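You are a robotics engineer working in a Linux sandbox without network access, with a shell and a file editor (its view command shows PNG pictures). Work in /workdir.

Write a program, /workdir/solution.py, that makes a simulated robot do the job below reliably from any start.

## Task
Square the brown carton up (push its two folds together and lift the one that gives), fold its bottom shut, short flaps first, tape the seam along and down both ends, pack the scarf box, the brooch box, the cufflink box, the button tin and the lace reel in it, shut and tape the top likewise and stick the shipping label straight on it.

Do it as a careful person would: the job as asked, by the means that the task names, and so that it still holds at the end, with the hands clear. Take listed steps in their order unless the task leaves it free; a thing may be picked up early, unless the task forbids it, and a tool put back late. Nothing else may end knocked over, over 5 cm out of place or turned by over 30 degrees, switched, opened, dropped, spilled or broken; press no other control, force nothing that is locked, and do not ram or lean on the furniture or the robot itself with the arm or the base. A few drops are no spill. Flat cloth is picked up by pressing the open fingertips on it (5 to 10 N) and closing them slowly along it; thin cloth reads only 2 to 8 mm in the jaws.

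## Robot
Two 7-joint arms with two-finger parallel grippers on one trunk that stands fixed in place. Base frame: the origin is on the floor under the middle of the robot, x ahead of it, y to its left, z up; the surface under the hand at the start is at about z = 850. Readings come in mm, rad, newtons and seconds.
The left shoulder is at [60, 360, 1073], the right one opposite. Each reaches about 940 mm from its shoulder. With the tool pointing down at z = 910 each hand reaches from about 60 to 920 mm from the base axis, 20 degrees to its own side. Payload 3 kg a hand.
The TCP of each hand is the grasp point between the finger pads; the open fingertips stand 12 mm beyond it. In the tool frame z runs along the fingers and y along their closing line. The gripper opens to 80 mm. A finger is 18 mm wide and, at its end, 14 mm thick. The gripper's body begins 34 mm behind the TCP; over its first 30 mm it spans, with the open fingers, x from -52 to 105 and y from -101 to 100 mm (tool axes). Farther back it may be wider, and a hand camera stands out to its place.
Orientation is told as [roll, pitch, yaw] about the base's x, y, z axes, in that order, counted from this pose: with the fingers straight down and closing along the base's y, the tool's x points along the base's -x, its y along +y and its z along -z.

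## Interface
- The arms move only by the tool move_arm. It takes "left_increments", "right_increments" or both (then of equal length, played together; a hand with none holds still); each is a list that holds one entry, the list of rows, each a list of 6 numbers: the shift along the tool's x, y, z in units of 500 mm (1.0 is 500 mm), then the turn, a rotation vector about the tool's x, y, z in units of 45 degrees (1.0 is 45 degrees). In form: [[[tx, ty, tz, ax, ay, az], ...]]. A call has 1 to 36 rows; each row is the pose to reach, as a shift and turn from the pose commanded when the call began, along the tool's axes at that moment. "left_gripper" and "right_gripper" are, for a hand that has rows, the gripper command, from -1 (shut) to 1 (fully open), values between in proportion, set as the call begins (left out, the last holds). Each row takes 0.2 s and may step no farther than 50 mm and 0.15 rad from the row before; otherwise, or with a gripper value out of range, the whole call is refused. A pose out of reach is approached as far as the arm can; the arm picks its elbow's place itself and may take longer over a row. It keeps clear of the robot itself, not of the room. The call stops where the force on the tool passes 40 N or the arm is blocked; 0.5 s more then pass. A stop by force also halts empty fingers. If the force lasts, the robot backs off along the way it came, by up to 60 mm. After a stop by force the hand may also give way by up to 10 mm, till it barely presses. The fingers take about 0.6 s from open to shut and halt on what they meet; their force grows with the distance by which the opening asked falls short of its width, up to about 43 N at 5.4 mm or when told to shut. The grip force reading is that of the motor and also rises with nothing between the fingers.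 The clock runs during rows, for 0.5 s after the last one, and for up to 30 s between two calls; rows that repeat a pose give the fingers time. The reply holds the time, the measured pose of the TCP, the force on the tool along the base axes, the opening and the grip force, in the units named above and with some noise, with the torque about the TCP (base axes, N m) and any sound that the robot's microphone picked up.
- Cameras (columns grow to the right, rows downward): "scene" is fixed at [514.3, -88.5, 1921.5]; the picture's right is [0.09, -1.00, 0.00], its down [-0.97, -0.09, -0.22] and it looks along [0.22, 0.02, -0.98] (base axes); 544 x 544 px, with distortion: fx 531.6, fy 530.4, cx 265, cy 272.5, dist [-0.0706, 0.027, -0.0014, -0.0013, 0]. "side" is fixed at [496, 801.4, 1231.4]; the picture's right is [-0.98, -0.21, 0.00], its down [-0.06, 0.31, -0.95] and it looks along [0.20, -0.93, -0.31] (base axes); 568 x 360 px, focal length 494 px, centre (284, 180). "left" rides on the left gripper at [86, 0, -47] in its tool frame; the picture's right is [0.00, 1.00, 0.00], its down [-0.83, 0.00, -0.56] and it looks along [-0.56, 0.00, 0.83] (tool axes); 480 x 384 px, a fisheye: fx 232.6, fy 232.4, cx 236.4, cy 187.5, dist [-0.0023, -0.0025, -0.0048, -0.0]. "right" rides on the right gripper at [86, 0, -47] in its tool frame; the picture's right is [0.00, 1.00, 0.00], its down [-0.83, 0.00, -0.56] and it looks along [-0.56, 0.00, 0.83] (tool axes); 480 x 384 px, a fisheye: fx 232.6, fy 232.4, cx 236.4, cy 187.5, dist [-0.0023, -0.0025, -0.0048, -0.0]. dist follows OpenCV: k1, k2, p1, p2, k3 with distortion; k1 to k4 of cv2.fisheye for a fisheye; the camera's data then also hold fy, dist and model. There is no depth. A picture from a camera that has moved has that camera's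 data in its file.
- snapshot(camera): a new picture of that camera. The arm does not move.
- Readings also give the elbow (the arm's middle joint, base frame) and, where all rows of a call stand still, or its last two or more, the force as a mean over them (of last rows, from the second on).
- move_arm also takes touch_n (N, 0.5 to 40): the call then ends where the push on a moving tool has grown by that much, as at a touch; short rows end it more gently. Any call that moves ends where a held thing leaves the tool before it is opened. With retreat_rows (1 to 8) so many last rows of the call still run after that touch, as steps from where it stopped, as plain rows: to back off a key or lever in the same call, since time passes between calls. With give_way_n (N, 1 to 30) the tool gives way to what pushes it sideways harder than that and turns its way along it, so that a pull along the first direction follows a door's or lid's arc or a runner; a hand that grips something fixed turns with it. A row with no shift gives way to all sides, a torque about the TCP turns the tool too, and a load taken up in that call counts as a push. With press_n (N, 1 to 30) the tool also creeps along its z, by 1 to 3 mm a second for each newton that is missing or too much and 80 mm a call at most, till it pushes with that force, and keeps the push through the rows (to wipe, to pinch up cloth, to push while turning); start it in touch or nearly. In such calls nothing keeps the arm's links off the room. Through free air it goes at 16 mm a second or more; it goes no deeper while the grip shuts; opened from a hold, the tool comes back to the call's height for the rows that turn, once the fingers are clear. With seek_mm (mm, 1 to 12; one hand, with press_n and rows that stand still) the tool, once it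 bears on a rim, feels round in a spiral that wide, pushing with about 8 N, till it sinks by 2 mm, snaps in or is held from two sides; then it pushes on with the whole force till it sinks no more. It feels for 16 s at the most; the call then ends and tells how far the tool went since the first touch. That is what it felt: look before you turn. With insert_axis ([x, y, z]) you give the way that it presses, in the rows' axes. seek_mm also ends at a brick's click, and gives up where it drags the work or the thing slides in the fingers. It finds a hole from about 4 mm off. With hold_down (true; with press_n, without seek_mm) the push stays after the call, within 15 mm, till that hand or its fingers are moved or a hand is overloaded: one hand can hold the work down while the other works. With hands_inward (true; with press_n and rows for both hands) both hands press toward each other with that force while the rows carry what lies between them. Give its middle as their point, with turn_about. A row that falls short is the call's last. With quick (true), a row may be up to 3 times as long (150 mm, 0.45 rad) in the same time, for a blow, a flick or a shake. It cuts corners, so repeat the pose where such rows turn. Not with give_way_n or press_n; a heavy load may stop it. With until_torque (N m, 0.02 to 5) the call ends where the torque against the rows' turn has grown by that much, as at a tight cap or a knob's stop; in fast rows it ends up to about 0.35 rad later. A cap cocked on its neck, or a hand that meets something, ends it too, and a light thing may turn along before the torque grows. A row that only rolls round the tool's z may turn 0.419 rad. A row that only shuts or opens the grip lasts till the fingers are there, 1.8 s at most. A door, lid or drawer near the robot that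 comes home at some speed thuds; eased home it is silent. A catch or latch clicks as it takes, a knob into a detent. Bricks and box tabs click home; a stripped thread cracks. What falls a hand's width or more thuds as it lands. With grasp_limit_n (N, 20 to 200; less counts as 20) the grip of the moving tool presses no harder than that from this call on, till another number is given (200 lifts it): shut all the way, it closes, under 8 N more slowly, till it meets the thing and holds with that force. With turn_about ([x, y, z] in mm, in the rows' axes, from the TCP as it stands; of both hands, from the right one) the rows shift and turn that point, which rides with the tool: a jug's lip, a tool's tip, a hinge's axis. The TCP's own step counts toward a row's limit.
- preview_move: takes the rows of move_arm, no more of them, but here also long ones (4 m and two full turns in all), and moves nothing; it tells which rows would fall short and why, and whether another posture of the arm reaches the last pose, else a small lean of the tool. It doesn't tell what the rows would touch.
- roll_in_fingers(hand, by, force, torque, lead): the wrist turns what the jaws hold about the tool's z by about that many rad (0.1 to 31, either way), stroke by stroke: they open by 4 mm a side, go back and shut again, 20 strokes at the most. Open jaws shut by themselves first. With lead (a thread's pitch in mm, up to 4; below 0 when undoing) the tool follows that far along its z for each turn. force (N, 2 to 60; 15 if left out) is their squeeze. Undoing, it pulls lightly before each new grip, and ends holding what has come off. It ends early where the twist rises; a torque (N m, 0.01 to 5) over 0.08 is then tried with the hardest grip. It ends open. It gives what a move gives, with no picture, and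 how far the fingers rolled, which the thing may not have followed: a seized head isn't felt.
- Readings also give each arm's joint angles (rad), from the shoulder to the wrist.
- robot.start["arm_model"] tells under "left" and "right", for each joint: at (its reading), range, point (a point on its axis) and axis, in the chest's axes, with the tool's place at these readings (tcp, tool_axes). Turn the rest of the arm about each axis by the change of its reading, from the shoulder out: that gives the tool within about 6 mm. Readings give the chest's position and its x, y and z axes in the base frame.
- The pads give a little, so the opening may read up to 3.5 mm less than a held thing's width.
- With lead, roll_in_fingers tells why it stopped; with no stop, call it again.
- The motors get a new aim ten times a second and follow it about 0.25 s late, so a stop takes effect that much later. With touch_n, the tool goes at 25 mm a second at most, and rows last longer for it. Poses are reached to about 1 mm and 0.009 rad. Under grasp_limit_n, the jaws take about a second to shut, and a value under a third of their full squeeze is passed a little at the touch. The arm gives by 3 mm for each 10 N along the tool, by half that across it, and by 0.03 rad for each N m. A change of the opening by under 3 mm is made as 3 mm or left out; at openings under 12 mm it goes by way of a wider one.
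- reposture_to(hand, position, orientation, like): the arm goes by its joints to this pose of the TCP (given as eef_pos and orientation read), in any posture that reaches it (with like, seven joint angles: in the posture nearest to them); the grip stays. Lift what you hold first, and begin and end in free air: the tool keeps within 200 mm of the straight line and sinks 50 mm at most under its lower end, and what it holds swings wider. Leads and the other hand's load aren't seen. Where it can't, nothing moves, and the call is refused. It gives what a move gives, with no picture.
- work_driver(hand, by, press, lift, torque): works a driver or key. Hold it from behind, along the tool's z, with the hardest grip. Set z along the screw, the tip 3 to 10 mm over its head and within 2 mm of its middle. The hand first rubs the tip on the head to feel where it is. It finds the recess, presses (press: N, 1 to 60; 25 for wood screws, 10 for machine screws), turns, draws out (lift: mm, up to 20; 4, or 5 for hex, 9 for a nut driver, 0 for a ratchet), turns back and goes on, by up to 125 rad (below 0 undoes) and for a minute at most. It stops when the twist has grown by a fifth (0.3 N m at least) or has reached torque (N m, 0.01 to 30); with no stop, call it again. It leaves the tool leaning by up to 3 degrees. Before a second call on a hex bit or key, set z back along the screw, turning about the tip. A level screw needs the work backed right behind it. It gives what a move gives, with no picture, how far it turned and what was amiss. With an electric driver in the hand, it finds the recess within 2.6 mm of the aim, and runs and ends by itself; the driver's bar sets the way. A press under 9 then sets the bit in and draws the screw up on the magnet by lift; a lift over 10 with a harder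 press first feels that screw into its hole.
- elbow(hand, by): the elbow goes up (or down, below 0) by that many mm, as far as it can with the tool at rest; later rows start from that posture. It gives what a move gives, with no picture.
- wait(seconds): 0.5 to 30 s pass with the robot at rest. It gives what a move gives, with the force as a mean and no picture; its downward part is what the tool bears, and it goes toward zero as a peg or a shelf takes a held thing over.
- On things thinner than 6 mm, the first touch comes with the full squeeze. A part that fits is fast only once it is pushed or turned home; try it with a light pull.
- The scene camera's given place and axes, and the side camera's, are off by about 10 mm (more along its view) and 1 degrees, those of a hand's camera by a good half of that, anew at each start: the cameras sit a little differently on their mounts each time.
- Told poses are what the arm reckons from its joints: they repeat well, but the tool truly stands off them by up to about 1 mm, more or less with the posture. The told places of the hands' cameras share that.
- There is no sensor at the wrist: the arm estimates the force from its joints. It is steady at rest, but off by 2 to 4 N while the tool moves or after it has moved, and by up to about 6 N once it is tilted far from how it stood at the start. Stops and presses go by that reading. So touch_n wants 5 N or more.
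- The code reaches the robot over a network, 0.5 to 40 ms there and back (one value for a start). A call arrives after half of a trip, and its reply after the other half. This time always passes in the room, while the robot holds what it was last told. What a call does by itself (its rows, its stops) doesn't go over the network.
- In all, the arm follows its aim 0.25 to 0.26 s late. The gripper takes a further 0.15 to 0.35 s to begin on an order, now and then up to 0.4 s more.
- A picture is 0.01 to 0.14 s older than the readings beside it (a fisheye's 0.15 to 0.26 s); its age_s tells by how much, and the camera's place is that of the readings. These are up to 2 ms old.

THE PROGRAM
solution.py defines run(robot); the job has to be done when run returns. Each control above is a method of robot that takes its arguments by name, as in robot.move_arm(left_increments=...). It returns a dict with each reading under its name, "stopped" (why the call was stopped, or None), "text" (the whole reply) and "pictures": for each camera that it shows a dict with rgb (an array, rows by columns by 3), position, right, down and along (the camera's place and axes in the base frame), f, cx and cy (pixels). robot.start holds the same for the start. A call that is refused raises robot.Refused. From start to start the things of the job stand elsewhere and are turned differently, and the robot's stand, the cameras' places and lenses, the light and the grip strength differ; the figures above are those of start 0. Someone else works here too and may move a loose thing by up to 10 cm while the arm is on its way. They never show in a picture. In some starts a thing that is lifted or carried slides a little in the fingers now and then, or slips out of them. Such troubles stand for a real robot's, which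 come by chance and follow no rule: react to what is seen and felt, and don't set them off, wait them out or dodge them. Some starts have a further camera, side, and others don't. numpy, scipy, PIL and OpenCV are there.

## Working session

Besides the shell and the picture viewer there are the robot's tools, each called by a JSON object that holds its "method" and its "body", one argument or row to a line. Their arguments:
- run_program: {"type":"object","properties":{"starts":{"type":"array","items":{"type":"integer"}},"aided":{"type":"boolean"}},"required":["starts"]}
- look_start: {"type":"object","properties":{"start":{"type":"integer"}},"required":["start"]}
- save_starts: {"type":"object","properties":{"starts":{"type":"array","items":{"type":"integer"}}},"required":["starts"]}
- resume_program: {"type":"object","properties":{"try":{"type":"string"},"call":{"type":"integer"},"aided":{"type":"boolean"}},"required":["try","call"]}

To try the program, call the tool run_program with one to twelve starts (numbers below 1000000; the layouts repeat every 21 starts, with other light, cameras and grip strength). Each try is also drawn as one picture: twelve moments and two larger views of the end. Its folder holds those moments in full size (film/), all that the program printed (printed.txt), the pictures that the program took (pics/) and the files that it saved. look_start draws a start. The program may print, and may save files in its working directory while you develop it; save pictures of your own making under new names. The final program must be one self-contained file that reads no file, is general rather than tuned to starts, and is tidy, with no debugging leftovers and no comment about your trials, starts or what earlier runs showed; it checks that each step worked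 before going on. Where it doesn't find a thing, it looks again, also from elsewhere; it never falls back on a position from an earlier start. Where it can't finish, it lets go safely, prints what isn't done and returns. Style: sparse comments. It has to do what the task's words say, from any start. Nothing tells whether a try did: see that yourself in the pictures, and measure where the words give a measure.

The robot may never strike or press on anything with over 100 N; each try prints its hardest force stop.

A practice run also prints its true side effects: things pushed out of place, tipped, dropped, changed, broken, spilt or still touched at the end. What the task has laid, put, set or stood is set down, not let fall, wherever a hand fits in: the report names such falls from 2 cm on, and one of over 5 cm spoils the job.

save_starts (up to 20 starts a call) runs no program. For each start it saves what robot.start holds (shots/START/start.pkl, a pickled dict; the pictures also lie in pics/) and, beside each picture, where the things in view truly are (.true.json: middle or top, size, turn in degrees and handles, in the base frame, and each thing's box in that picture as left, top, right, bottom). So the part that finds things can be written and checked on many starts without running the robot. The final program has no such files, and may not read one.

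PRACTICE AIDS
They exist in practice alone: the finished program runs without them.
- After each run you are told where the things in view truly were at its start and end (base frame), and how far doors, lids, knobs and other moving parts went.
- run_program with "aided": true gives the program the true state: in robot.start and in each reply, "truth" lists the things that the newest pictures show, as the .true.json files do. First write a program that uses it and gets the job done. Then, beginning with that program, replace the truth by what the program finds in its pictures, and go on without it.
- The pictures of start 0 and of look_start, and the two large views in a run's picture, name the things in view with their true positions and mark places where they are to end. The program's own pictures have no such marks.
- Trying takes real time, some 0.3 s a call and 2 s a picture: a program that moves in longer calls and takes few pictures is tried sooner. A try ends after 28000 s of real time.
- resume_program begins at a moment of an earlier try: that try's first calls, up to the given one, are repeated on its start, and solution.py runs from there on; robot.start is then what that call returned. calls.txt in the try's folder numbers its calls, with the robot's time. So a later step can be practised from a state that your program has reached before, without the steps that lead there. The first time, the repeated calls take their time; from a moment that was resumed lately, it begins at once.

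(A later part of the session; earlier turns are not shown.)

{"method": "run_program", "body": {
  "starts": [36,38,39,40,41,42,52,56],
  "aided": true
}}

```text
start 36: the program ran to its end; ended at 842 s after 401 calls; force stops 0; side effects: none; picture: runs/076_start36/film.png
truly, at the start (base frame, mm): brown carton middle [746.0, 73.0, 852.0], turned -109.0 degrees; scarf box middle [885.0, 310.0, 872.0], turned -90.0 degrees; brown carton inside top [704.0, 87.0, 928.0], turned -109.0 degrees; brooch box middle [800.0, 358.0, 871.0], turned -90.0 degrees; cufflink box middle [800.0, 262.0, 873.0], turned -90.0 degrees; button tin middle [717.0, 358.0, 873.0], turned -90.0 degrees; lace reel middle [717.0, 262.0, 873.0], turned -90.0 degrees; shipping label middle [894.0, -270.0, 925.0], turned -98.0 degrees; brown carton back bottom flap middle [613.0, -39.0, 861.0], turned to 0.0 degrees (shut 90.0, open 0.0); brown carton right bottom flap middle [605.0, -74.0, 854.0], turned to -0.0 degrees (shut 90.0, open 0.0); brown carton back wall middle [696.0, -69.0, 861.0], turned to 178.0 degrees (shut 90.0, open 0.0); brown carton front bottom flap middle [662.0, 102.0, 852.0], turned to 0.0 degrees (shut 90.0, open 0.0); brown carton left bottom flap middle [677.0, 134.0, 858.0], turned to 0.0 degrees (shut 90.0, open 0.0); brown carton back top flap middle [780.0, -98.0, 861.0], turned to 0.0 degrees (shut 90.0, open 0.0); order board middle [800.0, 310.0, 854.0], turned -90.0 degrees; brown carton left wall middle [758.0, 106.0, 858.0], turned to 2.0 degrees (shut 90.0, open 0.0)
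truly, at the end (base frame, mm): brown carton middle [657.0, -120.0, 902.0], turned 172.0 degrees; scarf box middle [662.0, -63.0, 868.0], turned -98.0 degrees; brown carton inside top [668.0, -44.0, 858.0], turned 172.0 degrees; brooch box middle [663.0, -92.0, 895.0], turned -98.0 degrees; cufflink box middle [670.0, -34.0, 897.0], turned -8.0 degrees; button tin middle [664.0, -90.0, 923.0], turned -48.0 degrees; lace reel middle [669.0, -36.0, 927.0], turned -59.0 degrees; shipping label middle [661.0, -70.0, 955.0], turned -98.0 degrees; brown carton front top flap middle [662.0, -83.0, 953.0], turned to 90.2 degrees (shut 90.0, open 0.0); brown carton right top flap middle [594.0, -33.0, 949.0], turned to 89.9 degrees (shut 90.0, open 0.0); brown carton back top flap middle [671.0, -6.0, 953.0], turned to 90.2 degrees (shut 90.0, open 0.0); brown carton left top flap middle [739.0, -55.0, 949.0], turned to 89.9 degrees (shut 90.0, open 0.0); brown carton right wall middle [556.0, -28.0, 903.0], turned to 89.2 degrees (shut 90.0, open 0.0); brown carton back wall middle [677.0, 32.0, 903.0], turned to 90.8 degrees (shut 90.0, open 0.0); brown carton front bottom flap middle [662.0, -82.0, 852.0], turned to 89.9 degrees (shut 90.0, open 0.0); brown carton left wall middle [777.0, -60.0, 903.0], turned to 89.2 degrees (shut 90.0, open 0.0)
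truly, parts that move: brown carton back bottom flap turns from 90 (shut) to 0 (open) degrees: 0 at the start, -68 to 90.3 on the way, 89.9 at the end; brown carton right bottom flap turns from 90 (shut) to 0 (open) degrees: -0 at the start, -0 to 125.4 on the way, 89.7 at the end; brown carton back wall turns from 90 (shut) to 0 (open) degrees: 178 at the start, 45 to 178 on the way, 90.8 at the end; brown carton front bottom flap turns from 90 (shut) to 0 (open) degrees: 0 at the start, -67.7 to 90.3 on the way, 89.9 at the end; brown carton left bottom flap turns from 90 (shut) to 0 (open) degrees: 0 at the start, -1 to 113.3 on the way, 89.7 at the end; brown carton back top flap turns from 90 (shut) to 0 (open) degrees: 0 at the start, -82.4 to 90.3 on the way, 90.2 at the end; brown carton left wall turns from 90 (shut) to 0 (open) degrees: 2 at the start, 2 to 135 on the way, 89.2 at the end; brown carton left top flap turns from 90 (shut) to 0 (open) degrees: 0 at the start, 0 to 121.1 on the way, 89.9 at the end

start 38: the program ran to its end; ended at 340 s after 163 calls; force stops 0; side effects: none; picture: runs/076_start38/film.png
truly, at the start (base frame, mm): brown carton middle [687.0, 13.0, 852.0], turned -84.0 degrees; scarf box middle [638.0, 273.0, 872.0], turned 83.0 degrees; brown carton inside top [643.0, 8.0, 928.0], turned -84.0 degrees; brooch box middle [716.0, 214.0, 871.0], turned 83.0 degrees; cufflink box middle [728.0, 310.0, 873.0], turned 83.0 degrees; button tin middle [798.0, 204.0, 873.0], turned 83.0 degrees; lace reel middle [810.0, 299.0, 873.0], turned 83.0 degrees; shipping label middle [910.0, -328.0, 925.0], turned -87.0 degrees; brown carton back bottom flap middle [615.0, -146.0, 861.0], turned to 0.0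 degrees (shut 90.0, open 0.0); brown carton right bottom flap middle [623.0, -181.0, 854.0], turned to -0.0 degrees (shut 90.0, open 0.0); brown carton back wall middle [703.0, -136.0, 861.0], turned to 178.0 degrees (shut 90.0, open 0.0); brown carton front bottom flap middle [599.0, 3.0, 852.0], turned to 0.0 degrees (shut 90.0, open 0.0); brown carton right wall middle [707.0, -172.0, 854.0], turned to 2.0 degrees (shut 90.0, open 0.0); brown carton left bottom flap middle [599.0, 38.0, 858.0], turned to 0.0 degrees (shut 90.0, open 0.0); order board middle [722.0, 262.0, 854.0], turned 83.0 degrees; skein middle [680.0, 560.0, 867.0], turned 110.0 degrees
truly, at the end (base frame, mm): brown carton middle [644.0, -111.0, 976.0], turned -10.0 degrees; scarf box middle [638.0, 273.0, 872.0], turned 83.0 degrees; brown carton inside top [657.0, -35.0, 1021.0], turned -10.0 degrees; brooch box middle [716.0, 214.0, 871.0], turned 83.0 degrees; cufflink box middle [728.0, 310.0, 873.0], turned 83.0 degrees; button tin middle [798.0, 204.0, 873.0], turned 83.0 degrees; lace reel middle [810.0, 299.0, 873.0], turned 83.0 degrees; shipping label middle [910.0, -328.0, 925.0], turned -87.0 degrees; brown carton left bottom flap middle [585.0, -23.0, 1025.0], turned to 87.2 degrees (shut 90.0, open 0.0); brown carton front bottom flap middle [649.0, -81.0, 1051.0], turned to 52.2 degrees (shut 90.0, open 0.0); brown carton back bottom flap middle [665.0, 11.0, 1050.0], turned to 52.4 degrees (shut 90.0, open 0.0); brown carton left wall middle [547.0, -16.0, 976.0], turned to 89.8 degrees (shut 90.0, open 0.0); brown carton right bottom flap middle [730.0, -47.0, 1025.0], turned to 87.2 degrees (shut 90.0, open 0.0); brown carton back wall middle [670.0, 41.0, 976.0], turned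 to 90.2 degrees (shut 90.0, open 0.0); brown carton left top flap middle [547.0, -16.0, 892.0], turned to -0.0 degrees (shut 90.0, open 0.0); brown carton right wall middle [768.0, -53.0, 976.0], turned to 89.8 degrees (shut 90.0, open 0.0)
truly, parts that move: brown carton back bottom flap turns from 90 (shut) to 0 (open) degrees: 0 at the start, -68.1 to 90.3 on the way, 52.4 at the end; brown carton right bottom flap turns from 90 (shut) to 0 (open) degrees: -0 at the start, -0 to 120 on the way, 87.2 at the end; brown carton back wall turns from 90 (shut) to 0 (open) degrees: 178 at the start, 45 to 178 on the way, 90.2 at the end; brown carton front bottom flap turns from 90 (shut) to 0 (open) degrees: 0 at the start, -67.9 to 90.3 on the way, 52.2 at the end; brown carton right wall turns from 90 (shut) to 0 (open) degrees: 2 at the start, 2 to 135 on the way, 89.8 at the end; brown carton left bottom flap turns from 90 (shut) to 0 (open) degrees: 0 at the start, -0.2 to 112.8 on the way, 87.2 at the end; brown carton left wall turns from 90 (shut) to 0 (open) degrees: 2 at the start, 2 to 135 on the way, 89.8 at the end; brown carton left top flap turns from 90 (shut) to 0 (open) degrees: 0 at the start, 0 to 0 on the way, -0 at the end

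start 39: the program ran to its end; ended at 835 s after 409 calls; force stops 0; side effects: none; picture: runs/076_start39/film.png
truly, at the start (base frame, mm): brown carton middle [710.0, -34.0, 852.0], turned -69.0 degrees; scarf box middle [698.0, 203.0, 872.0], turned 169.0 degrees; brown carton inside top [668.0, -50.0, 928.0], turned -69.0 degrees; brooch box middle [761.0, 277.0, 871.0], turned 169.0 degrees; cufflink box middle [667.0, 296.0, 873.0], turned 169.0 degrees; button tin middle [777.0, 359.0, 873.0], turned 169.0 degrees; lace reel middle [683.0, 377.0, 873.0], turned 169.0 degrees; shipping label middle [903.0, -323.0, 925.0], turned -95.0 degrees; brown carton front bottom flap middle [627.0, -66.0, 852.0], turned to 0.0 degrees (shut 90.0, open 0.0); brown carton left bottom flap middle [618.0, -32.0, 858.0], turned to 0.0 degrees (shut 90.0, open 0.0); brown carton back bottom flap middle [681.0, -206.0, 861.0], turned to 0.0 degrees (shut 90.0, open 0.0); order board middle [714.0, 286.0, 854.0], turned 169.0 degrees; brown carton right bottom flap middle [698.0, -237.0, 854.0], turned to -0.0 degrees (shut 90.0, open 0.0); brown carton left wall middle [697.0, -1.0, 858.0], turned to 2.0 degrees (shut 90.0, open 0.0); brown carton back wall middle [764.0, -174.0, 861.0], turned to 178.0 degrees (shut 90.0, open 0.0); brown carton right wall middle [777.0, -207.0, 854.0], turned to 2.0 degrees (shut 90.0, open 0.0)
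truly, at the end (base frame, mm): brown carton middle [656.0, -115.0, 902.0], turned 170.0 degrees; scarf box middle [670.0, -56.0, 868.0], turned -101.0 degrees; brown carton inside top [670.0, -39.0, 858.0], turned 170.0 degrees; brooch box middle [665.0, -82.0, 895.0], turned 169.0 degrees; cufflink box middle [676.0, -27.0, 897.0], turned 170.0 degrees; button tin middle [666.0, -83.0, 923.0], turned -171.0 degrees; lace reel middle [670.0, -26.0, 927.0], turned -163.0 degrees; shipping label middle [664.0, -65.0, 955.0], turned -100.0 degrees; brown carton front top flap middle [663.0, -77.0, 953.0], turned to 90.2 degrees (shut 90.0, open 0.0); brown carton right top flap middle [597.0, -26.0, 949.0], turned to 89.9 degrees (shut 90.0, open 0.0); brown carton back top flap middle [675.0, -1.0, 953.0], turned to 90.2 degrees (shut 90.0, open 0.0); brown carton left top flap middle [742.0, -53.0, 949.0], turned to 89.9 degrees (shut 90.0, open 0.0); brown carton right wall middle [559.0, -19.0, 903.0], turned to 89.2 degrees (shut 90.0, open 0.0); brown carton back wall middle [682.0, 37.0, 903.0], turned to 90.8 degrees (shut 90.0, open 0.0); brown carton front bottom flap middle [663.0, -77.0, 852.0], turned to 89.9 degrees (shut 90.0, open 0.0); brown carton left wall middle [779.0, -59.0, 903.0], turned to 89.2 degrees (shut 90.0, open 0.0)
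truly, parts that move: brown carton front bottom flap turns from 90 (shut) to 0 (open) degrees: 0 at the start, -67.5 to 90.3 on the way, 89.9 at the end; brown carton left bottom flap turns from 90 (shut) to 0 (open) degrees: 0 at the start, -0.2 to 113.9 on the way, 89.7 at the end; brown carton back bottom flap turns from 90 (shut) to 0 (open) degrees: 0 at the start, -68.4 to 90.3 on the way, 89.9 at the end; brown carton right bottom flap turns from 90 (shut) to 0 (open) degrees: -0 at the start, -0 to 124.5 on the way, 89.7 at the end; brown carton left wall turns from 90 (shut) to 0 (open) degrees: 2 at the start, 2 to 135 on the way, 89.2 at the end; brown carton back wall turns from 90 (shut) to 0 (open) degrees: 178 at the start, 45 to 178 on the way, 90.8 at the end; brown carton right wall turns from 90 (shut) to 0 (open) degrees: 2 at the start, 2 to 135 on the way, 89.2 at the end; brown carton left top flap turns from 90 (shut) to 0 (open) degrees: 0 at the start, 0 to 121.2 on the way, 89.9 at the end

start 40: the program ran to its end; ended at 894 s after 439 calls; force stops 0; side effects: none; picture: runs/076_start40/film.png
truly, at the start (base frame, mm): brown carton middle [698.0, 31.0, 852.0], turned -93.0 degrees; scarf box middle [691.0, 403.0, 872.0], turned 21.0 degrees; brown carton inside top [653.0, 34.0, 928.0], turned -93.0 degrees; brooch box middle [677.0, 307.0, 871.0], turned 21.0 degrees; cufflink box middle [767.0, 342.0, 873.0], turned 21.0 degrees; button tin middle [707.0, 230.0, 873.0], turned 21.0 degrees; lace reel middle [797.0, 264.0, 873.0], turned 21.0 degrees; shipping label middle [852.0, -272.0, 925.0], turned -89.0 degrees; brown carton back bottom flap middle [601.0, -113.0, 861.0], turned to 0.0 degrees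 (shut 90.0, open 0.0); brown carton back wall middle [689.0, -119.0, 861.0], turned to 178.0 degrees (shut 90.0, open 0.0); brown carton back top flap middle [778.0, -124.0, 861.0], turned to 0.0 degrees (shut 90.0, open 0.0); brown carton front bottom flap middle [609.0, 36.0, 852.0], turned to 0.0 degrees (shut 90.0, open 0.0); brown carton left bottom flap middle [615.0, 71.0, 858.0], turned to 0.0 degrees (shut 90.0, open 0.0); brown carton left wall middle [700.0, 66.0, 858.0], turned to 2.0 degrees (shut 90.0, open 0.0); brown carton front top flap middle [787.0, 26.0, 852.0], turned to 0.0 degrees (shut 90.0, open 0.0); brown carton left top flap middle [785.0, 61.0, 858.0], turned to 0.0 degrees (shut 90.0, open 0.0)
truly, at the end (base frame, mm): brown carton middle [661.0, -116.0, 902.0], turned 170.0 degrees; scarf box middle [673.0, -54.0, 868.0], turned -99.0 degrees; brown carton inside top [675.0, -40.0, 858.0], turned 170.0 degrees; brooch box middle [668.0, -84.0, 895.0], turned -9.0 degrees; cufflink box middle [676.0, -28.0, 897.0], turned 81.0 degrees; button tin middle [667.0, -84.0, 923.0], turned 63.0 degrees; lace reel middle [677.0, -30.0, 927.0], turned 53.0 degrees; shipping label middle [669.0, -67.0, 955.0], turned -100.0 degrees; brown carton front top flap middle [668.0, -78.0, 953.0], turned to 90.2 degrees (shut 90.0, open 0.0); brown carton right top flap middle [602.0, -27.0, 949.0], turned to 89.9 degrees (shut 90.0, open 0.0); brown carton back top flap middle [680.0, -2.0, 953.0], turned to 90.2 degrees (shut 90.0, open 0.0); brown carton left top flap middle [747.0, -53.0, 949.0], turned to 89.9 degrees (shut 90.0, open 0.0); brown carton right wall middle [564.0, -21.0, 903.0], turned to 89.6 degrees (shut 90.0, open 0.0); brown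 carton back wall middle [687.0, 36.0, 903.0], turned to 90.4 degrees (shut 90.0, open 0.0); brown carton front bottom flap middle [668.0, -78.0, 852.0], turned to 89.8 degrees (shut 90.0, open 0.0); brown carton left wall middle [784.0, -59.0, 903.0], turned to 89.6 degrees (shut 90.0, open 0.0)
truly, parts that move: brown carton back bottom flap turns from 90 (shut) to 0 (open) degrees: 0 at the start, -68 to 90.3 on the way, 89.8 at the end; brown carton back wall turns from 90 (shut) to 0 (open) degrees: 178 at the start, 45 to 178 on the way, 90.4 at the end; brown carton back top flap turns from 90 (shut) to 0 (open) degrees: 0 at the start, -82.8 to 90.3 on the way, 90.2 at the end; brown carton front bottom flap turns from 90 (shut) to 0 (open) degrees: 0 at the start, -67.5 to 90.3 on the way, 89.8 at the end; brown carton left bottom flap turns from 90 (shut) to 0 (open) degrees: 0 at the start, -0.8 to 114.1 on the way, 89.7 at the end; brown carton left wall turns from 90 (shut) to 0 (open) degrees: 2 at the start, 2 to 135 on the way, 89.6 at the end; brown carton front top flap turns from 90 (shut) to 0 (open) degrees: 0 at the start, -103.9 to 90.3 on the way, 90.2 at the end; brown carton left top flap turns from 90 (shut) to 0 (open) degrees: 0 at the start, -0.2 to 119.2 on the way, 89.9 at the end

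start 41: the program ran to its end; ended at 307 s after 153 calls; force stops 0; side effects: none; picture: runs/076_start41/film.png
truly, at the start (base frame, mm): brown carton middle [680.0, -52.0, 852.0], turned -56.0 degrees; scarf box middle [794.0, 205.0, 872.0], turned -110.0 degrees; brown carton inside top [643.0, -77.0, 928.0], turned -56.0 degrees; brooch box middle [730.0, 279.0, 871.0], turned -110.0 degrees; cufflink box middle [698.0, 189.0, 873.0], turned -110.0 degrees; button tin middle [652.0, 307.0, 873.0], turned -110.0 degrees; lace reel middle [620.0, 217.0, 873.0], turned -110.0 degrees; shipping label middle [884.0, -432.0, 925.0], turned -90.0 degrees; brown carton back bottom flap middle [690.0, -226.0, 861.0], turned to 0.0 degrees (shut 90.0, open 0.0); brown carton front bottom flap middle [606.0, -102.0, 852.0], turned to 0.0 degrees (shut 90.0, open 0.0); brown carton right bottom flap middle [713.0, -253.0, 854.0], turned to -0.0 degrees (shut 90.0, open 0.0); brown carton left bottom flap middle [590.0, -71.0, 858.0], turned to 0.0 degrees (shut 90.0, open 0.0); brown carton back wall middle [764.0, -176.0, 861.0], turned to 178.0 degrees (shut 90.0, open 0.0); skein middle [680.0, 460.0, 867.0], turned 110.0 degrees; order board middle [714.0, 234.0, 854.0], turned -110.0 degrees; brown carton left wall middle [660.0, -23.0, 858.0], turned to 2.0 degrees (shut 90.0, open 0.0)
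truly, at the end (base frame, mm): brown carton middle [650.0, -109.0, 976.0], turned -6.0 degrees; scarf box middle [794.0, 205.0, 872.0], turned -110.0 degrees; brown carton inside top [658.0, -32.0, 1021.0], turned -6.0 degrees; brooch box middle [730.0, 279.0, 871.0], turned -110.0 degrees; cufflink box middle [698.0, 189.0, 873.0], turned -110.0 degrees; button tin middle [652.0, 307.0, 873.0], turned -110.0 degrees; lace reel middle [620.0, 217.0, 873.0], turned -110.0 degrees; shipping label middle [884.0, -432.0, 925.0], turned -90.0 degrees; brown carton left bottom flap middle [585.0, -25.0, 1025.0], turned to 87.5 degrees (shut 90.0, open 0.0); brown carton back bottom flap middle [664.0, 14.0, 1051.0], turned to 51.6 degrees (shut 90.0, open 0.0); brown carton front bottom flap middle [653.0, -79.0, 1051.0], turned to 51.1 degrees (shut 90.0, open 0.0); brown carton left wall middle [548.0, -21.0, 976.0], turned to 89.3 degrees (shut 90.0, open 0.0); brown carton right bottom flap middle [732.0, -40.0, 1025.0], turned to 87.5 degrees (shut 90.0, open 0.0); brown carton back wall middle [668.0, 44.0, 976.0], turned to 90.7 degrees (shut 90.0, open 0.0); brown carton left top flap middle [547.0, -21.0, 892.0], turned to -0.1 degrees (shut 90.0, open 0.0); brown carton right wall middle [770.0, -44.0, 976.0], turned to 89.3 degrees (shut 90.0, open 0.0)
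truly, parts that move: brown carton back bottom flap turns from 90 (shut) to 0 (open) degrees: 0 at the start, -68 to 89.1 on the way, 51.6 at the end; brown carton front bottom flap turns from 90 (shut) to 0 (open) degrees: 0 at the start, -67.8 to 89.3 on the way, 51.1 at the end; brown carton right bottom flap turns from 90 (shut) to 0 (open) degrees: -0 at the start, -0 to 124 on the way, 87.5 at the end; brown carton left bottom flap turns from 90 (shut) to 0 (open) degrees: 0 at the start, -0.3 to 115.5 on the way, 87.5 at the end; brown carton back wall turns from 90 (shut) to 0 (open) degrees: 178 at the start, 45 to 178 on the way, 90.7 at the end; brown carton left wall turns from 90 (shut) to 0 (open) degrees: 2 at the start, 2 to 135 on the way, 89.3 at the end; brown carton left top flap turns from 90 (shut) to 0 (open) degrees: 0 at the start, -0.1 to 0 on the way, -0.1 at the end; brown carton front top flap turns from 90 (shut) to 0 (open) degrees: 0 at the start, 0 to 3.1 on the way, 3.1 at the end

start 42: the program ran to its end; ended at 802 s after 389 calls; force stops 1, the hardest at 40 N; side effects: none; picture: runs/076_start42/film.png
truly, at the start (base frame, mm): brown carton middle [748.0, -86.0, 852.0], turned -102.0 degrees; scarf box middle [729.0, 293.0, 872.0], turned 11.0 degrees; brown carton inside top [705.0, -77.0, 928.0], turned -102.0 degrees; brooch box middle [698.0, 201.0, 871.0], turned 11.0 degrees; cufflink box middle [793.0, 219.0, 873.0], turned 11.0 degrees; button tin middle [715.0, 119.0, 873.0], turned 11.0 degrees; lace reel middle [809.0, 138.0, 873.0], turned 11.0 degrees; shipping label middle [895.0, -419.0, 925.0], turned -88.0 degrees; brown carton back bottom flap middle [630.0, -214.0, 861.0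], turned to 0.0 degrees (shut 90.0, open 0.0); brown carton right bottom flap middle [627.0, -249.0, 854.0], turned to -0.0 degrees (shut 90.0, open 0.0); brown carton back wall middle [717.0, -232.0, 861.0], turned to 178.0 degrees (shut 90.0, open 0.0); brown carton right wall middle [710.0, -267.0, 854.0], turned to 2.0 degrees (shut 90.0, open 0.0); brown carton front bottom flap middle [661.0, -67.0, 852.0], turned to 0.0 degrees (shut 90.0, open 0.0); brown carton right top flap middle [793.0, -284.0, 854.0], turned to -0.0 degrees (shut 90.0, open 0.0); brown carton back top flap middle [804.0, -251.0, 861.0], turned to 0.0 degrees (shut 90.0, open 0.0); brown carton left bottom flap middle [672.0, -34.0, 858.0], turned to 0.0 degrees (shut 90.0, open 0.0)
truly, at the end (base frame, mm): brown carton middle [667.0, -138.0, 902.0], turned 171.0 degrees; scarf box middle [677.0, -78.0, 868.0], turned 82.0 degrees; brown carton inside top [679.0, -62.0, 858.0], turned 171.0 degrees; brooch box middle [672.0, -105.0, 895.0], turned -8.0 degrees; cufflink box middle [681.0, -50.0, 897.0], turned 82.0 degrees; button tin middle [672.0, -104.0, 923.0], turned 54.0 degrees; lace reel middle [680.0, -49.0, 927.0], turned 44.0 degrees; shipping label middle [899.0, -419.0, 925.0], turned -88.0 degrees; label feeder middle [926.0, -418.0, 887.0], turned -88.0 degrees; red tape gun middle [755.0, -546.0, 879.0], turned 0.0 degrees; eyelet press lever middle [995.0, -680.0, 1149.0], turned to -0.0 degrees (shut 0.0, open 50.0); eyelet press ram middle [1020.0, -680.0, 959.0], slid to -0.0 (shut 0.0, open 22.0); brown carton front top flap middle [673.0, -100.0, 953.0], turned to 90.3 degrees (shut 90.0, open 0.0); brown carton right top flap middle [605.0, -50.0, 949.0],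 turned to 90.0 degrees (shut 90.0, open 0.0); brown carton left top flap middle [750.0, -74.0, 949.0], turned to 90.0 degrees (shut 90.0, open 0.0); brown carton back top flap middle [682.0, -23.0, 953.0], turned to 90.3 degrees (shut 90.0, open 0.0)
truly, parts that move: brown carton back bottom flap turns from 90 (shut) to 0 (open) degrees: 0 at the start, -67.5 to 90.3 on the way, 89.9 at the end; brown carton right bottom flap turns from 90 (shut) to 0 (open) degrees: -0 at the start, -0 to 120 on the way, 89.7 at the end; brown carton back wall turns from 90 (shut) to 0 (open) degrees: 178 at the start, 45 to 178 on the way, 90.8 at the end; brown carton right wall turns from 90 (shut) to 0 (open) degrees: 2 at the start, 2 to 135 on the way, 89.2 at the end; brown carton front bottom flap turns from 90 (shut) to 0 (open) degrees: 0 at the start, -67.6 to 90.3 on the way, 89.9 at the end; brown carton right top flap turns from 90 (shut) to 0 (open) degrees: -0 at the start, -0 to 122.6 on the way, 90 at the end; brown carton back top flap turns from 90 (shut) to 0 (open) degrees: 0 at the start, -83.2 to 90.3 on the way, 90.3 at the end; brown carton left bottom flap turns from 90 (shut) to 0 (open) degrees: 0 at the start, -0.6 to 114.7 on the way, 89.7 at the end

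start 52: the program ran to its end; ended at 293 s after 148 calls; force stops 0; side effects: none; picture: runs/076_start52/film.png
truly, at the start (base frame, mm): brown carton middle [683.0, 20.0, 852.0], turned -92.0 degrees; scarf box middle [885.0, 260.0, 872.0], turned -90.0 degrees; brown carton inside top [638.0, 21.0, 928.0], turned -92.0 degrees; brooch box middle [800.0, 308.0, 871.0], turned -90.0 degrees; cufflink box middle [800.0, 212.0, 873.0], turned -90.0 degrees; button tin middle [717.0, 308.0, 873.0], turned -90.0 degrees; lace reel middle [717.0, 212.0, 873.0], turned -90.0 degrees; shipping label middle [843.0, -321.0, 925.0], turned -87.0 degrees; brown carton back bottom flap middle [589.0, -127.0, 861.0], turned to 0.0 degrees (shut 90.0, open 0.0); brown carton right bottom flap middle [591.0, -162.0, 854.0], turned to -0.0 degrees (shut 90.0, open 0.0); brown carton back wall middle [677.0, -130.0, 861.0], turned to 178.0 degrees (shut 90.0, open 0.0); brown carton front bottom flap middle [594.0, 23.0, 852.0], turned to 0.0 degrees (shut 90.0, open 0.0); brown carton left bottom flap middle [599.0, 58.0, 858.0], turned to 0.0 degrees (shut 90.0, open 0.0); brown carton back top flap middle [766.0, -133.0, 861.0], turned to 0.0 degrees (shut 90.0, open 0.0); brown carton left wall middle [684.0, 55.0, 858.0], turned to 2.0 degrees (shut 90.0, open 0.0); skein middle [680.0, 560.0, 867.0], turned 110.0 degrees
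truly, at the end (base frame, mm): brown carton middle [644.0, -109.0, 976.0], turned -8.0 degrees; scarf box middle [885.0, 260.0, 872.0], turned -90.0 degrees; brown carton inside top [655.0, -33.0, 1021.0], turned -8.0 degrees; brooch box middle [800.0, 308.0, 871.0], turned -90.0 degrees; cufflink box middle [800.0, 212.0, 873.0], turned -90.0 degrees; button tin middle [717.0, 308.0, 873.0], turned -90.0 degrees; lace reel middle [717.0, 212.0, 873.0], turned -90.0 degrees; shipping label middle [843.0, -321.0, 925.0], turned -87.0 degrees; brown carton left bottom flap middle [582.0, -23.0, 1025.0], turned to 87.4 degrees (shut 90.0, open 0.0); brown carton front bottom flap middle [648.0, -80.0, 1051.0], turned to 50.9 degrees (shut 90.0, open 0.0); brown carton back bottom flap middle [663.0, 13.0, 1051.0], turned to 51.3 degrees (shut 90.0, open 0.0); brown carton left wall middle [545.0, -18.0, 976.0], turned to 89.4 degrees (shut 90.0, open 0.0); brown carton right bottom flap middle [729.0, -43.0, 1025.0], turned to 87.5 degrees (shut 90.0, open 0.0); brown carton back wall middle [667.0, 43.0, 976.0], turned to 90.6 degrees (shut 90.0, open 0.0); brown carton left top flap middle [545.0, -18.0, 892.0], turned to -0.1 degrees (shut 90.0, open 0.0); red tape gun middle [642.0, -382.0, 879.0], turned -8.0 degrees
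truly, parts that move: brown carton back bottom flap turns from 90 (shut) to 0 (open) degrees: 0 at the start, -68 to 88.9 on the way, 51.3 at the end; brown carton right bottom flap turns from 90 (shut) to 0 (open) degrees: -0 at the start, -0 to 121.8 on the way, 87.5 at the end; brown carton back wall turns from 90 (shut) to 0 (open) degrees: 178 at the start, 45 to 178 on the way, 90.6 at the end; brown carton front bottom flap turns from 90 (shut) to 0 (open) degrees: 0 at the start, -68 to 89.2 on the way, 50.9 at the end; brown carton left bottom flap turns from 90 (shut) to 0 (open) degrees: 0 at the start, -0.1 to 113.4 on the way, 87.4 at the end; brown carton back top flap turns from 90 (shut) to 0 (open) degrees: 0 at the start, -0.1 to 2.7 on the way, 0 at the end; brown carton left wall turns from 90 (shut) to 0 (open) degrees: 2 at the start, 2 to 135 on the way, 89.4 at the end; brown carton left top flap turns from 90 (shut) to 0 (open) degrees: 0 at the start, -0.1 to 0 on the way, -0.1 at the end

start 56: the program ran to its end; ended at 687 s after 330 calls; force stops 0; side effects: none; picture: runs/076_start56/film.png
truly, at the start (base frame, mm): brown carton middle [693.0, -78.0, 852.0], turned -82.0 degrees; scarf box middle [742.0, 167.0, 872.0], turned -165.0 degrees; brown carton inside top [649.0, -84.0, 928.0], turned -82.0 degrees; brooch box middle [766.0, 262.0, 871.0], turned -165.0 degrees; cufflink box middle [674.0, 236.0, 873.0], turned -165.0 degrees; button tin middle [744.0, 342.0, 873.0], turned -165.0 degrees; lace reel middle [652.0, 316.0, 873.0], turned -165.0 degrees; shipping label middle [884.0, -432.0, 925.0], turned -90.0 degrees; skein middle [680.0, 460.0, 867.0], turned 110.0 degrees; order board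 middle [720.0, 249.0, 854.0], turned -165.0 degrees; brown carton back bottom flap middle [625.0, -238.0, 861.0], turned to 0.0 degrees (shut 90.0, open 0.0); brown carton front bottom flap middle [605.0, -90.0, 852.0], turned to 0.0 degrees (shut 90.0, open 0.0); brown carton left bottom flap middle [604.0, -55.0, 858.0], turned to 0.0 degrees (shut 90.0, open 0.0); brown carton back wall middle [713.0, -227.0, 861.0], turned to 178.0 degrees (shut 90.0, open 0.0); brown carton left wall middle [688.0, -43.0, 858.0], turned to 2.0 degrees (shut 90.0, open 0.0); brown carton left top flap middle [772.0, -32.0, 858.0], turned to 0.0 degrees (shut 90.0, open 0.0)
truly, at the end (base frame, mm): brown carton middle [645.0, -113.0, 902.0], turned 170.0 degrees; scarf box middle [653.0, -53.0, 868.0], turned -99.0 degrees; brown carton inside top [658.0, -37.0, 858.0], turned 170.0 degrees; brooch box middle [652.0, -82.0, 895.0], turned -10.0 degrees; cufflink box middle [658.0, -28.0, 897.0], turned -99.0 degrees; button tin middle [650.0, -80.0, 923.0], turned -125.0 degrees; lace reel middle [660.0, -28.0, 927.0], turned -133.0 degrees; shipping label middle [884.0, -432.0, 925.0], turned -90.0 degrees; brown carton back top flap middle [666.0, 9.0, 978.0], turned to 50.8 degrees (shut 90.0, open 0.0); brown carton right top flap middle [585.0, -24.0, 951.0], turned to 87.2 degrees (shut 90.0, open 0.0); brown carton front top flap middle [649.0, -86.0, 980.0], turned to 46.0 degrees (shut 90.0, open 0.0); brown carton right wall middle [548.0, -17.0, 903.0], turned to 89.7 degrees (shut 90.0, open 0.0); brown carton left top flap middle [730.0, -50.0, 952.0], turned to 86.8 degrees (shut 90.0, open 0.0); brown carton back wall middle [671.0, 39.0, 903.0], turned to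 90.3 degrees (shut 90.0, open 0.0); brown carton right bottom flap middle [585.0, -24.0, 856.0], turned to 89.7 degrees (shut 90.0, open 0.0); brown carton back bottom flap middle [664.0, 1.0, 852.0], turned to 89.8 degrees (shut 90.0, open 0.0)
truly, parts that move: brown carton back bottom flap turns from 90 (shut) to 0 (open) degrees: 0 at the start, -67.7 to 90.3 on the way, 89.8 at the end; brown carton front bottom flap turns from 90 (shut) to 0 (open) degrees: 0 at the start, -67.4 to 90.3 on the way, 89.8 at the end; brown carton left bottom flap turns from 90 (shut) to 0 (open) degrees: 0 at the start, -0.2 to 110.6 on the way, 89.7 at the end; brown carton back wall turns from 90 (shut) to 0 (open) degrees: 178 at the start, 45 to 178 on the way, 90.3 at the end; brown carton left wall turns from 90 (shut) to 0 (open) degrees: 2 at the start, 2 to 135 on the way, 89.7 at the end; brown carton left top flap turns from 90 (shut) to 0 (open) degrees: 0 at the start, 0 to 119.8 on the way, 86.8 at the end; brown carton back top flap turns from 90 (shut) to 0 (open) degrees: 0 at the start, -81.8 to 89.9 on the way, 50.8 at the end; brown carton front top flap turns from 90 (shut) to 0 (open) degrees: 0 at the start, -105.1 to 90 on the way, 46 at the end
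```

```bash
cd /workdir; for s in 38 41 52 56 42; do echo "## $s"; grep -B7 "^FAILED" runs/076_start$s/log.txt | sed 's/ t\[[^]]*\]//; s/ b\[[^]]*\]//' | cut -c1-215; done
```

```text
## 38
#140 292s tape_end:1023 |l [588 -25 1044] F[0 3 16] w46.4 |r [810 -53 1163] F[4 0 -3] w22.0 :: W90 at [673 -37 977] -7
#141 296s tape_end:1025 |l [588 -25 1044] F[-1 2 16] w46.4 |r [800 -52 1215] F[4 -1 -5] w22.8 :: W90 at [673 -37 977] -7
#142 297s tape_end:1028 |l [589 -25 1044] F[2 0 16] w46.4 |r [829 -54 1215] F[0 -1 -3] w22.0 :: W90 at [673 -37 977] -7
#143 299s tape_end:1022 |l [589 -25 1044] F[2 1 16] w46.4 |r [829 -55 1163] F[0 0 -2] w22.0 :: W90 at [673 -37 977] -7
#144 300s tape_end:1023 |l [588 -24 1044] F[0 1 16] w46.4 |r [810 -52 1163] F[6 -1 -3] w22.0 :: W90 at [673 -37 977] -7
#145 304s tape_end:1025 |l [588 -25 1044] F[-2 1 16] w46.4 |r [797 -51 1216] F[4 1 -5] w23.0 :: W90 at [673 -37 977] -7
#146 306s tape_end:1028 |l [589 -24 1044] F[2 1 16] w46.4 |r [829 -55 1214] F[1 1 -3] w22.0 :: W90 at [673 -37 977] -7
FAILED ['main:1650', 'tape_bottom:1413', 'tape:1580', 'tape:1405', 'tape_seam:1048'] no tape sticks to the carton's end
## 41
#132 274s drag_gun:968 |l [589 -24 1045] F[2 2 8] w45.8 |r [619 -495 902] F[-1 0 -1] w21.7 :: W89 at [672 -37 977] -7
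#133 276s drag_gun:969 |l [589 -24 1045] F[1 2 8] w45.8 |r [618 -495 902] F[0 1 1] w44.8 :: W89 at [672 -37 977] -7
#134 278s take_gun:985 |l [589 -24 1045] F[1 2 8] w45.8 |r [618 -495 892] F[0 1 1] w44.8 :: W89 at [672 -37 977] -7
#135 279s grip_handle:960 |l [589 -24 1045] F[1 2 8] w45.8 |r [618 -495 879] F[-2 0 4] w44.8 :: W89 at [672 -37 977] -7
#136 281s grip_handle:960 |l [589 -24 1045] F[1 2 8] w45.8 |r [618 -495 878] F[-2 1 2] w22.0 g30 :: W89 at [672 -37 977] -7
#137 282s take_gun:988 |l [589 -24 1045] F[1 3 8] w45.8 |r [618 -495 908] F[-1 1 -3] w22.0 :: W89 at [672 -37 977] -7
#138 284s tape_seam:1044 |r [581 -495 1032] F[0 2 1] w0.0 // stopped in row 6 (right hand): the held thing left the tool; the commanded pose is now the measured one :: W89 at [672 -37 977] -7
FAILED ['main:1650', 'tape_bottom:1413', 'tape:1580', 'tape:1405', 'tape_seam:1044', 'go:176', 'move:171'] it slipped out of the fingers
## 52
#126 258s drag_gun:968 |l [589 -24 1045] F[3 3 8] w46.1 |r [617 -395 902] F[-1 -2 -2] w21.7 :: W89 at [671 -37 976] -8
#127 260s drag_gun:969 |l [589 -24 1045] F[3 3 7] w46.1 |r [617 -395 903] F[2 0 0] w44.7 :: W89 at [671 -37 976] -8
#128 262s take_gun:985 |l [588 -24 1045] F[3 3 8] w46.1 |r [617 -396 893] F[0 1 -1] w44.7 :: W89 at [671 -37 976] -8
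#129 263s grip_handle:960 |l [588 -24 1045] F[3 3 7] w46.1 |r [617 -395 879] F[0 1 4] w44.7 :: W89 at [671 -37 976] -8
#130 265s grip_handle:960 |l [588 -24 1045] F[3 3 7] w46.1 |r [617 -395 879] F[-1 1 2] w21.8 g34 :: W89 at [671 -37 976] -8
#131 266s take_gun:988 |l [588 -24 1045] F[3 3 7] w46.1 |r [618 -395 909] F[3 0 -1] w21.6 :: W89 at [671 -37 976] -8
#132 268s tape_seam:1044 |l [589 -24 1048] F[2 3 7] w46.1 |r [597 -395 975] F[1 0 0] w0.0 // stopped in row 4 (right hand): the held thing left the tool; the commanded pose is now the measured one :: W89 at [671 -37
FAILED ['main:1650', 'tape_bottom:1413', 'tape:1580', 'tape:1405', 'tape_seam:1044', 'go:176', 'move:171'] it slipped out of the fingers
## 56
#317 669s fold_flaps:928 |l [596 19 1019] F[-1 1 0] w46.6 :: W90 at [673 -40 903] 169
#318 672s fold_flaps:929 |l [588 -23 971] F[2 3 10] w46.6 :: W90 at [673 -40 903] 170
#319 674s fold_flaps:930 |l [588 -23 971] F[2 3 10] w46.6 |r [686 -177 1079] F[1 0 0] w80.1 :: W90 at [673 -40 903] 170
#320 677s watch:846 |l [588 -23 971] F[2 2 10] w46.6 |r [611 -123 1135] F[-2 0 0] w80.1 :: W90 at [672 -40 903] 170
SEEN p39 carton [669.8 -40.8 -10.9] [90 90 90 91 92] score 0.49 err [-2.1 -0.9 -0.4] [ 0.  0. nan  1.  2.] cpu 0.2
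=== 7 tape_top t=677.1
#322 678s take_gun:975 |l [588 -23 971] F[2 2 10] w46.6 |r [612 -123 1160] F[-3 0 0] w80.1 :: W90 at [672 -40 903] 170
FAILED ['main:1650', 'tape_top:1434', 'tape:1580', 'tape:1404', 'take_gun:975', 'ready:193', 'reposture:184', 'g:1606', 'call:68'] it found no way there; nothing moved
## 42
#375 782s take_label:1270 |r [614 -148 1159] F[0 2 0] w79.6 :: W89 at [678 -62 902] 171
#376 785s take_label:1270 reposture_to |r [713 -415 1157] F[2 1 -2] w79.6 q[-1.2 0.1 0.9 2.2 -1. -0.2 -0.8] :: W89 at [678 -62 902] 171
#377 787s take_label:1273 |r [773 -413 1058] F[2 2 -1] w79.6 :: W89 at [678 -62 902] 171
SEEN p45 label [ 895.3 -420.3    2.1] err [ 0.3 -1.3  0.1] score 0.75 cpu 0.1
#379 789s take_label:1274 |r [817 -413 949] F[3 1 -1] w43.7 :: W89 at [678 -62 902] 171
#380 791s take_label:1275 |r [847 -412 938] F[1 2 -3] w43.7 :: W89 at [678 -62 902] 171
#381 792s take_label:1275 |r [846 -412 945] F[5 0 10] w1.2 g45 // stopped in row 1 (right hand): the force on the tool passed its limit at 40 N (the readings are from after the stop); the commande :: W89 at [678 -62
FAILED ['main:1650', 'label:1438', 'take_label:1275', 'grip:179', 'go:176', 'move:171', 'play:152'] stopped in row 1 (right hand): the force on the tool passed its limit at 40 N (the readings are from after the stop
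```

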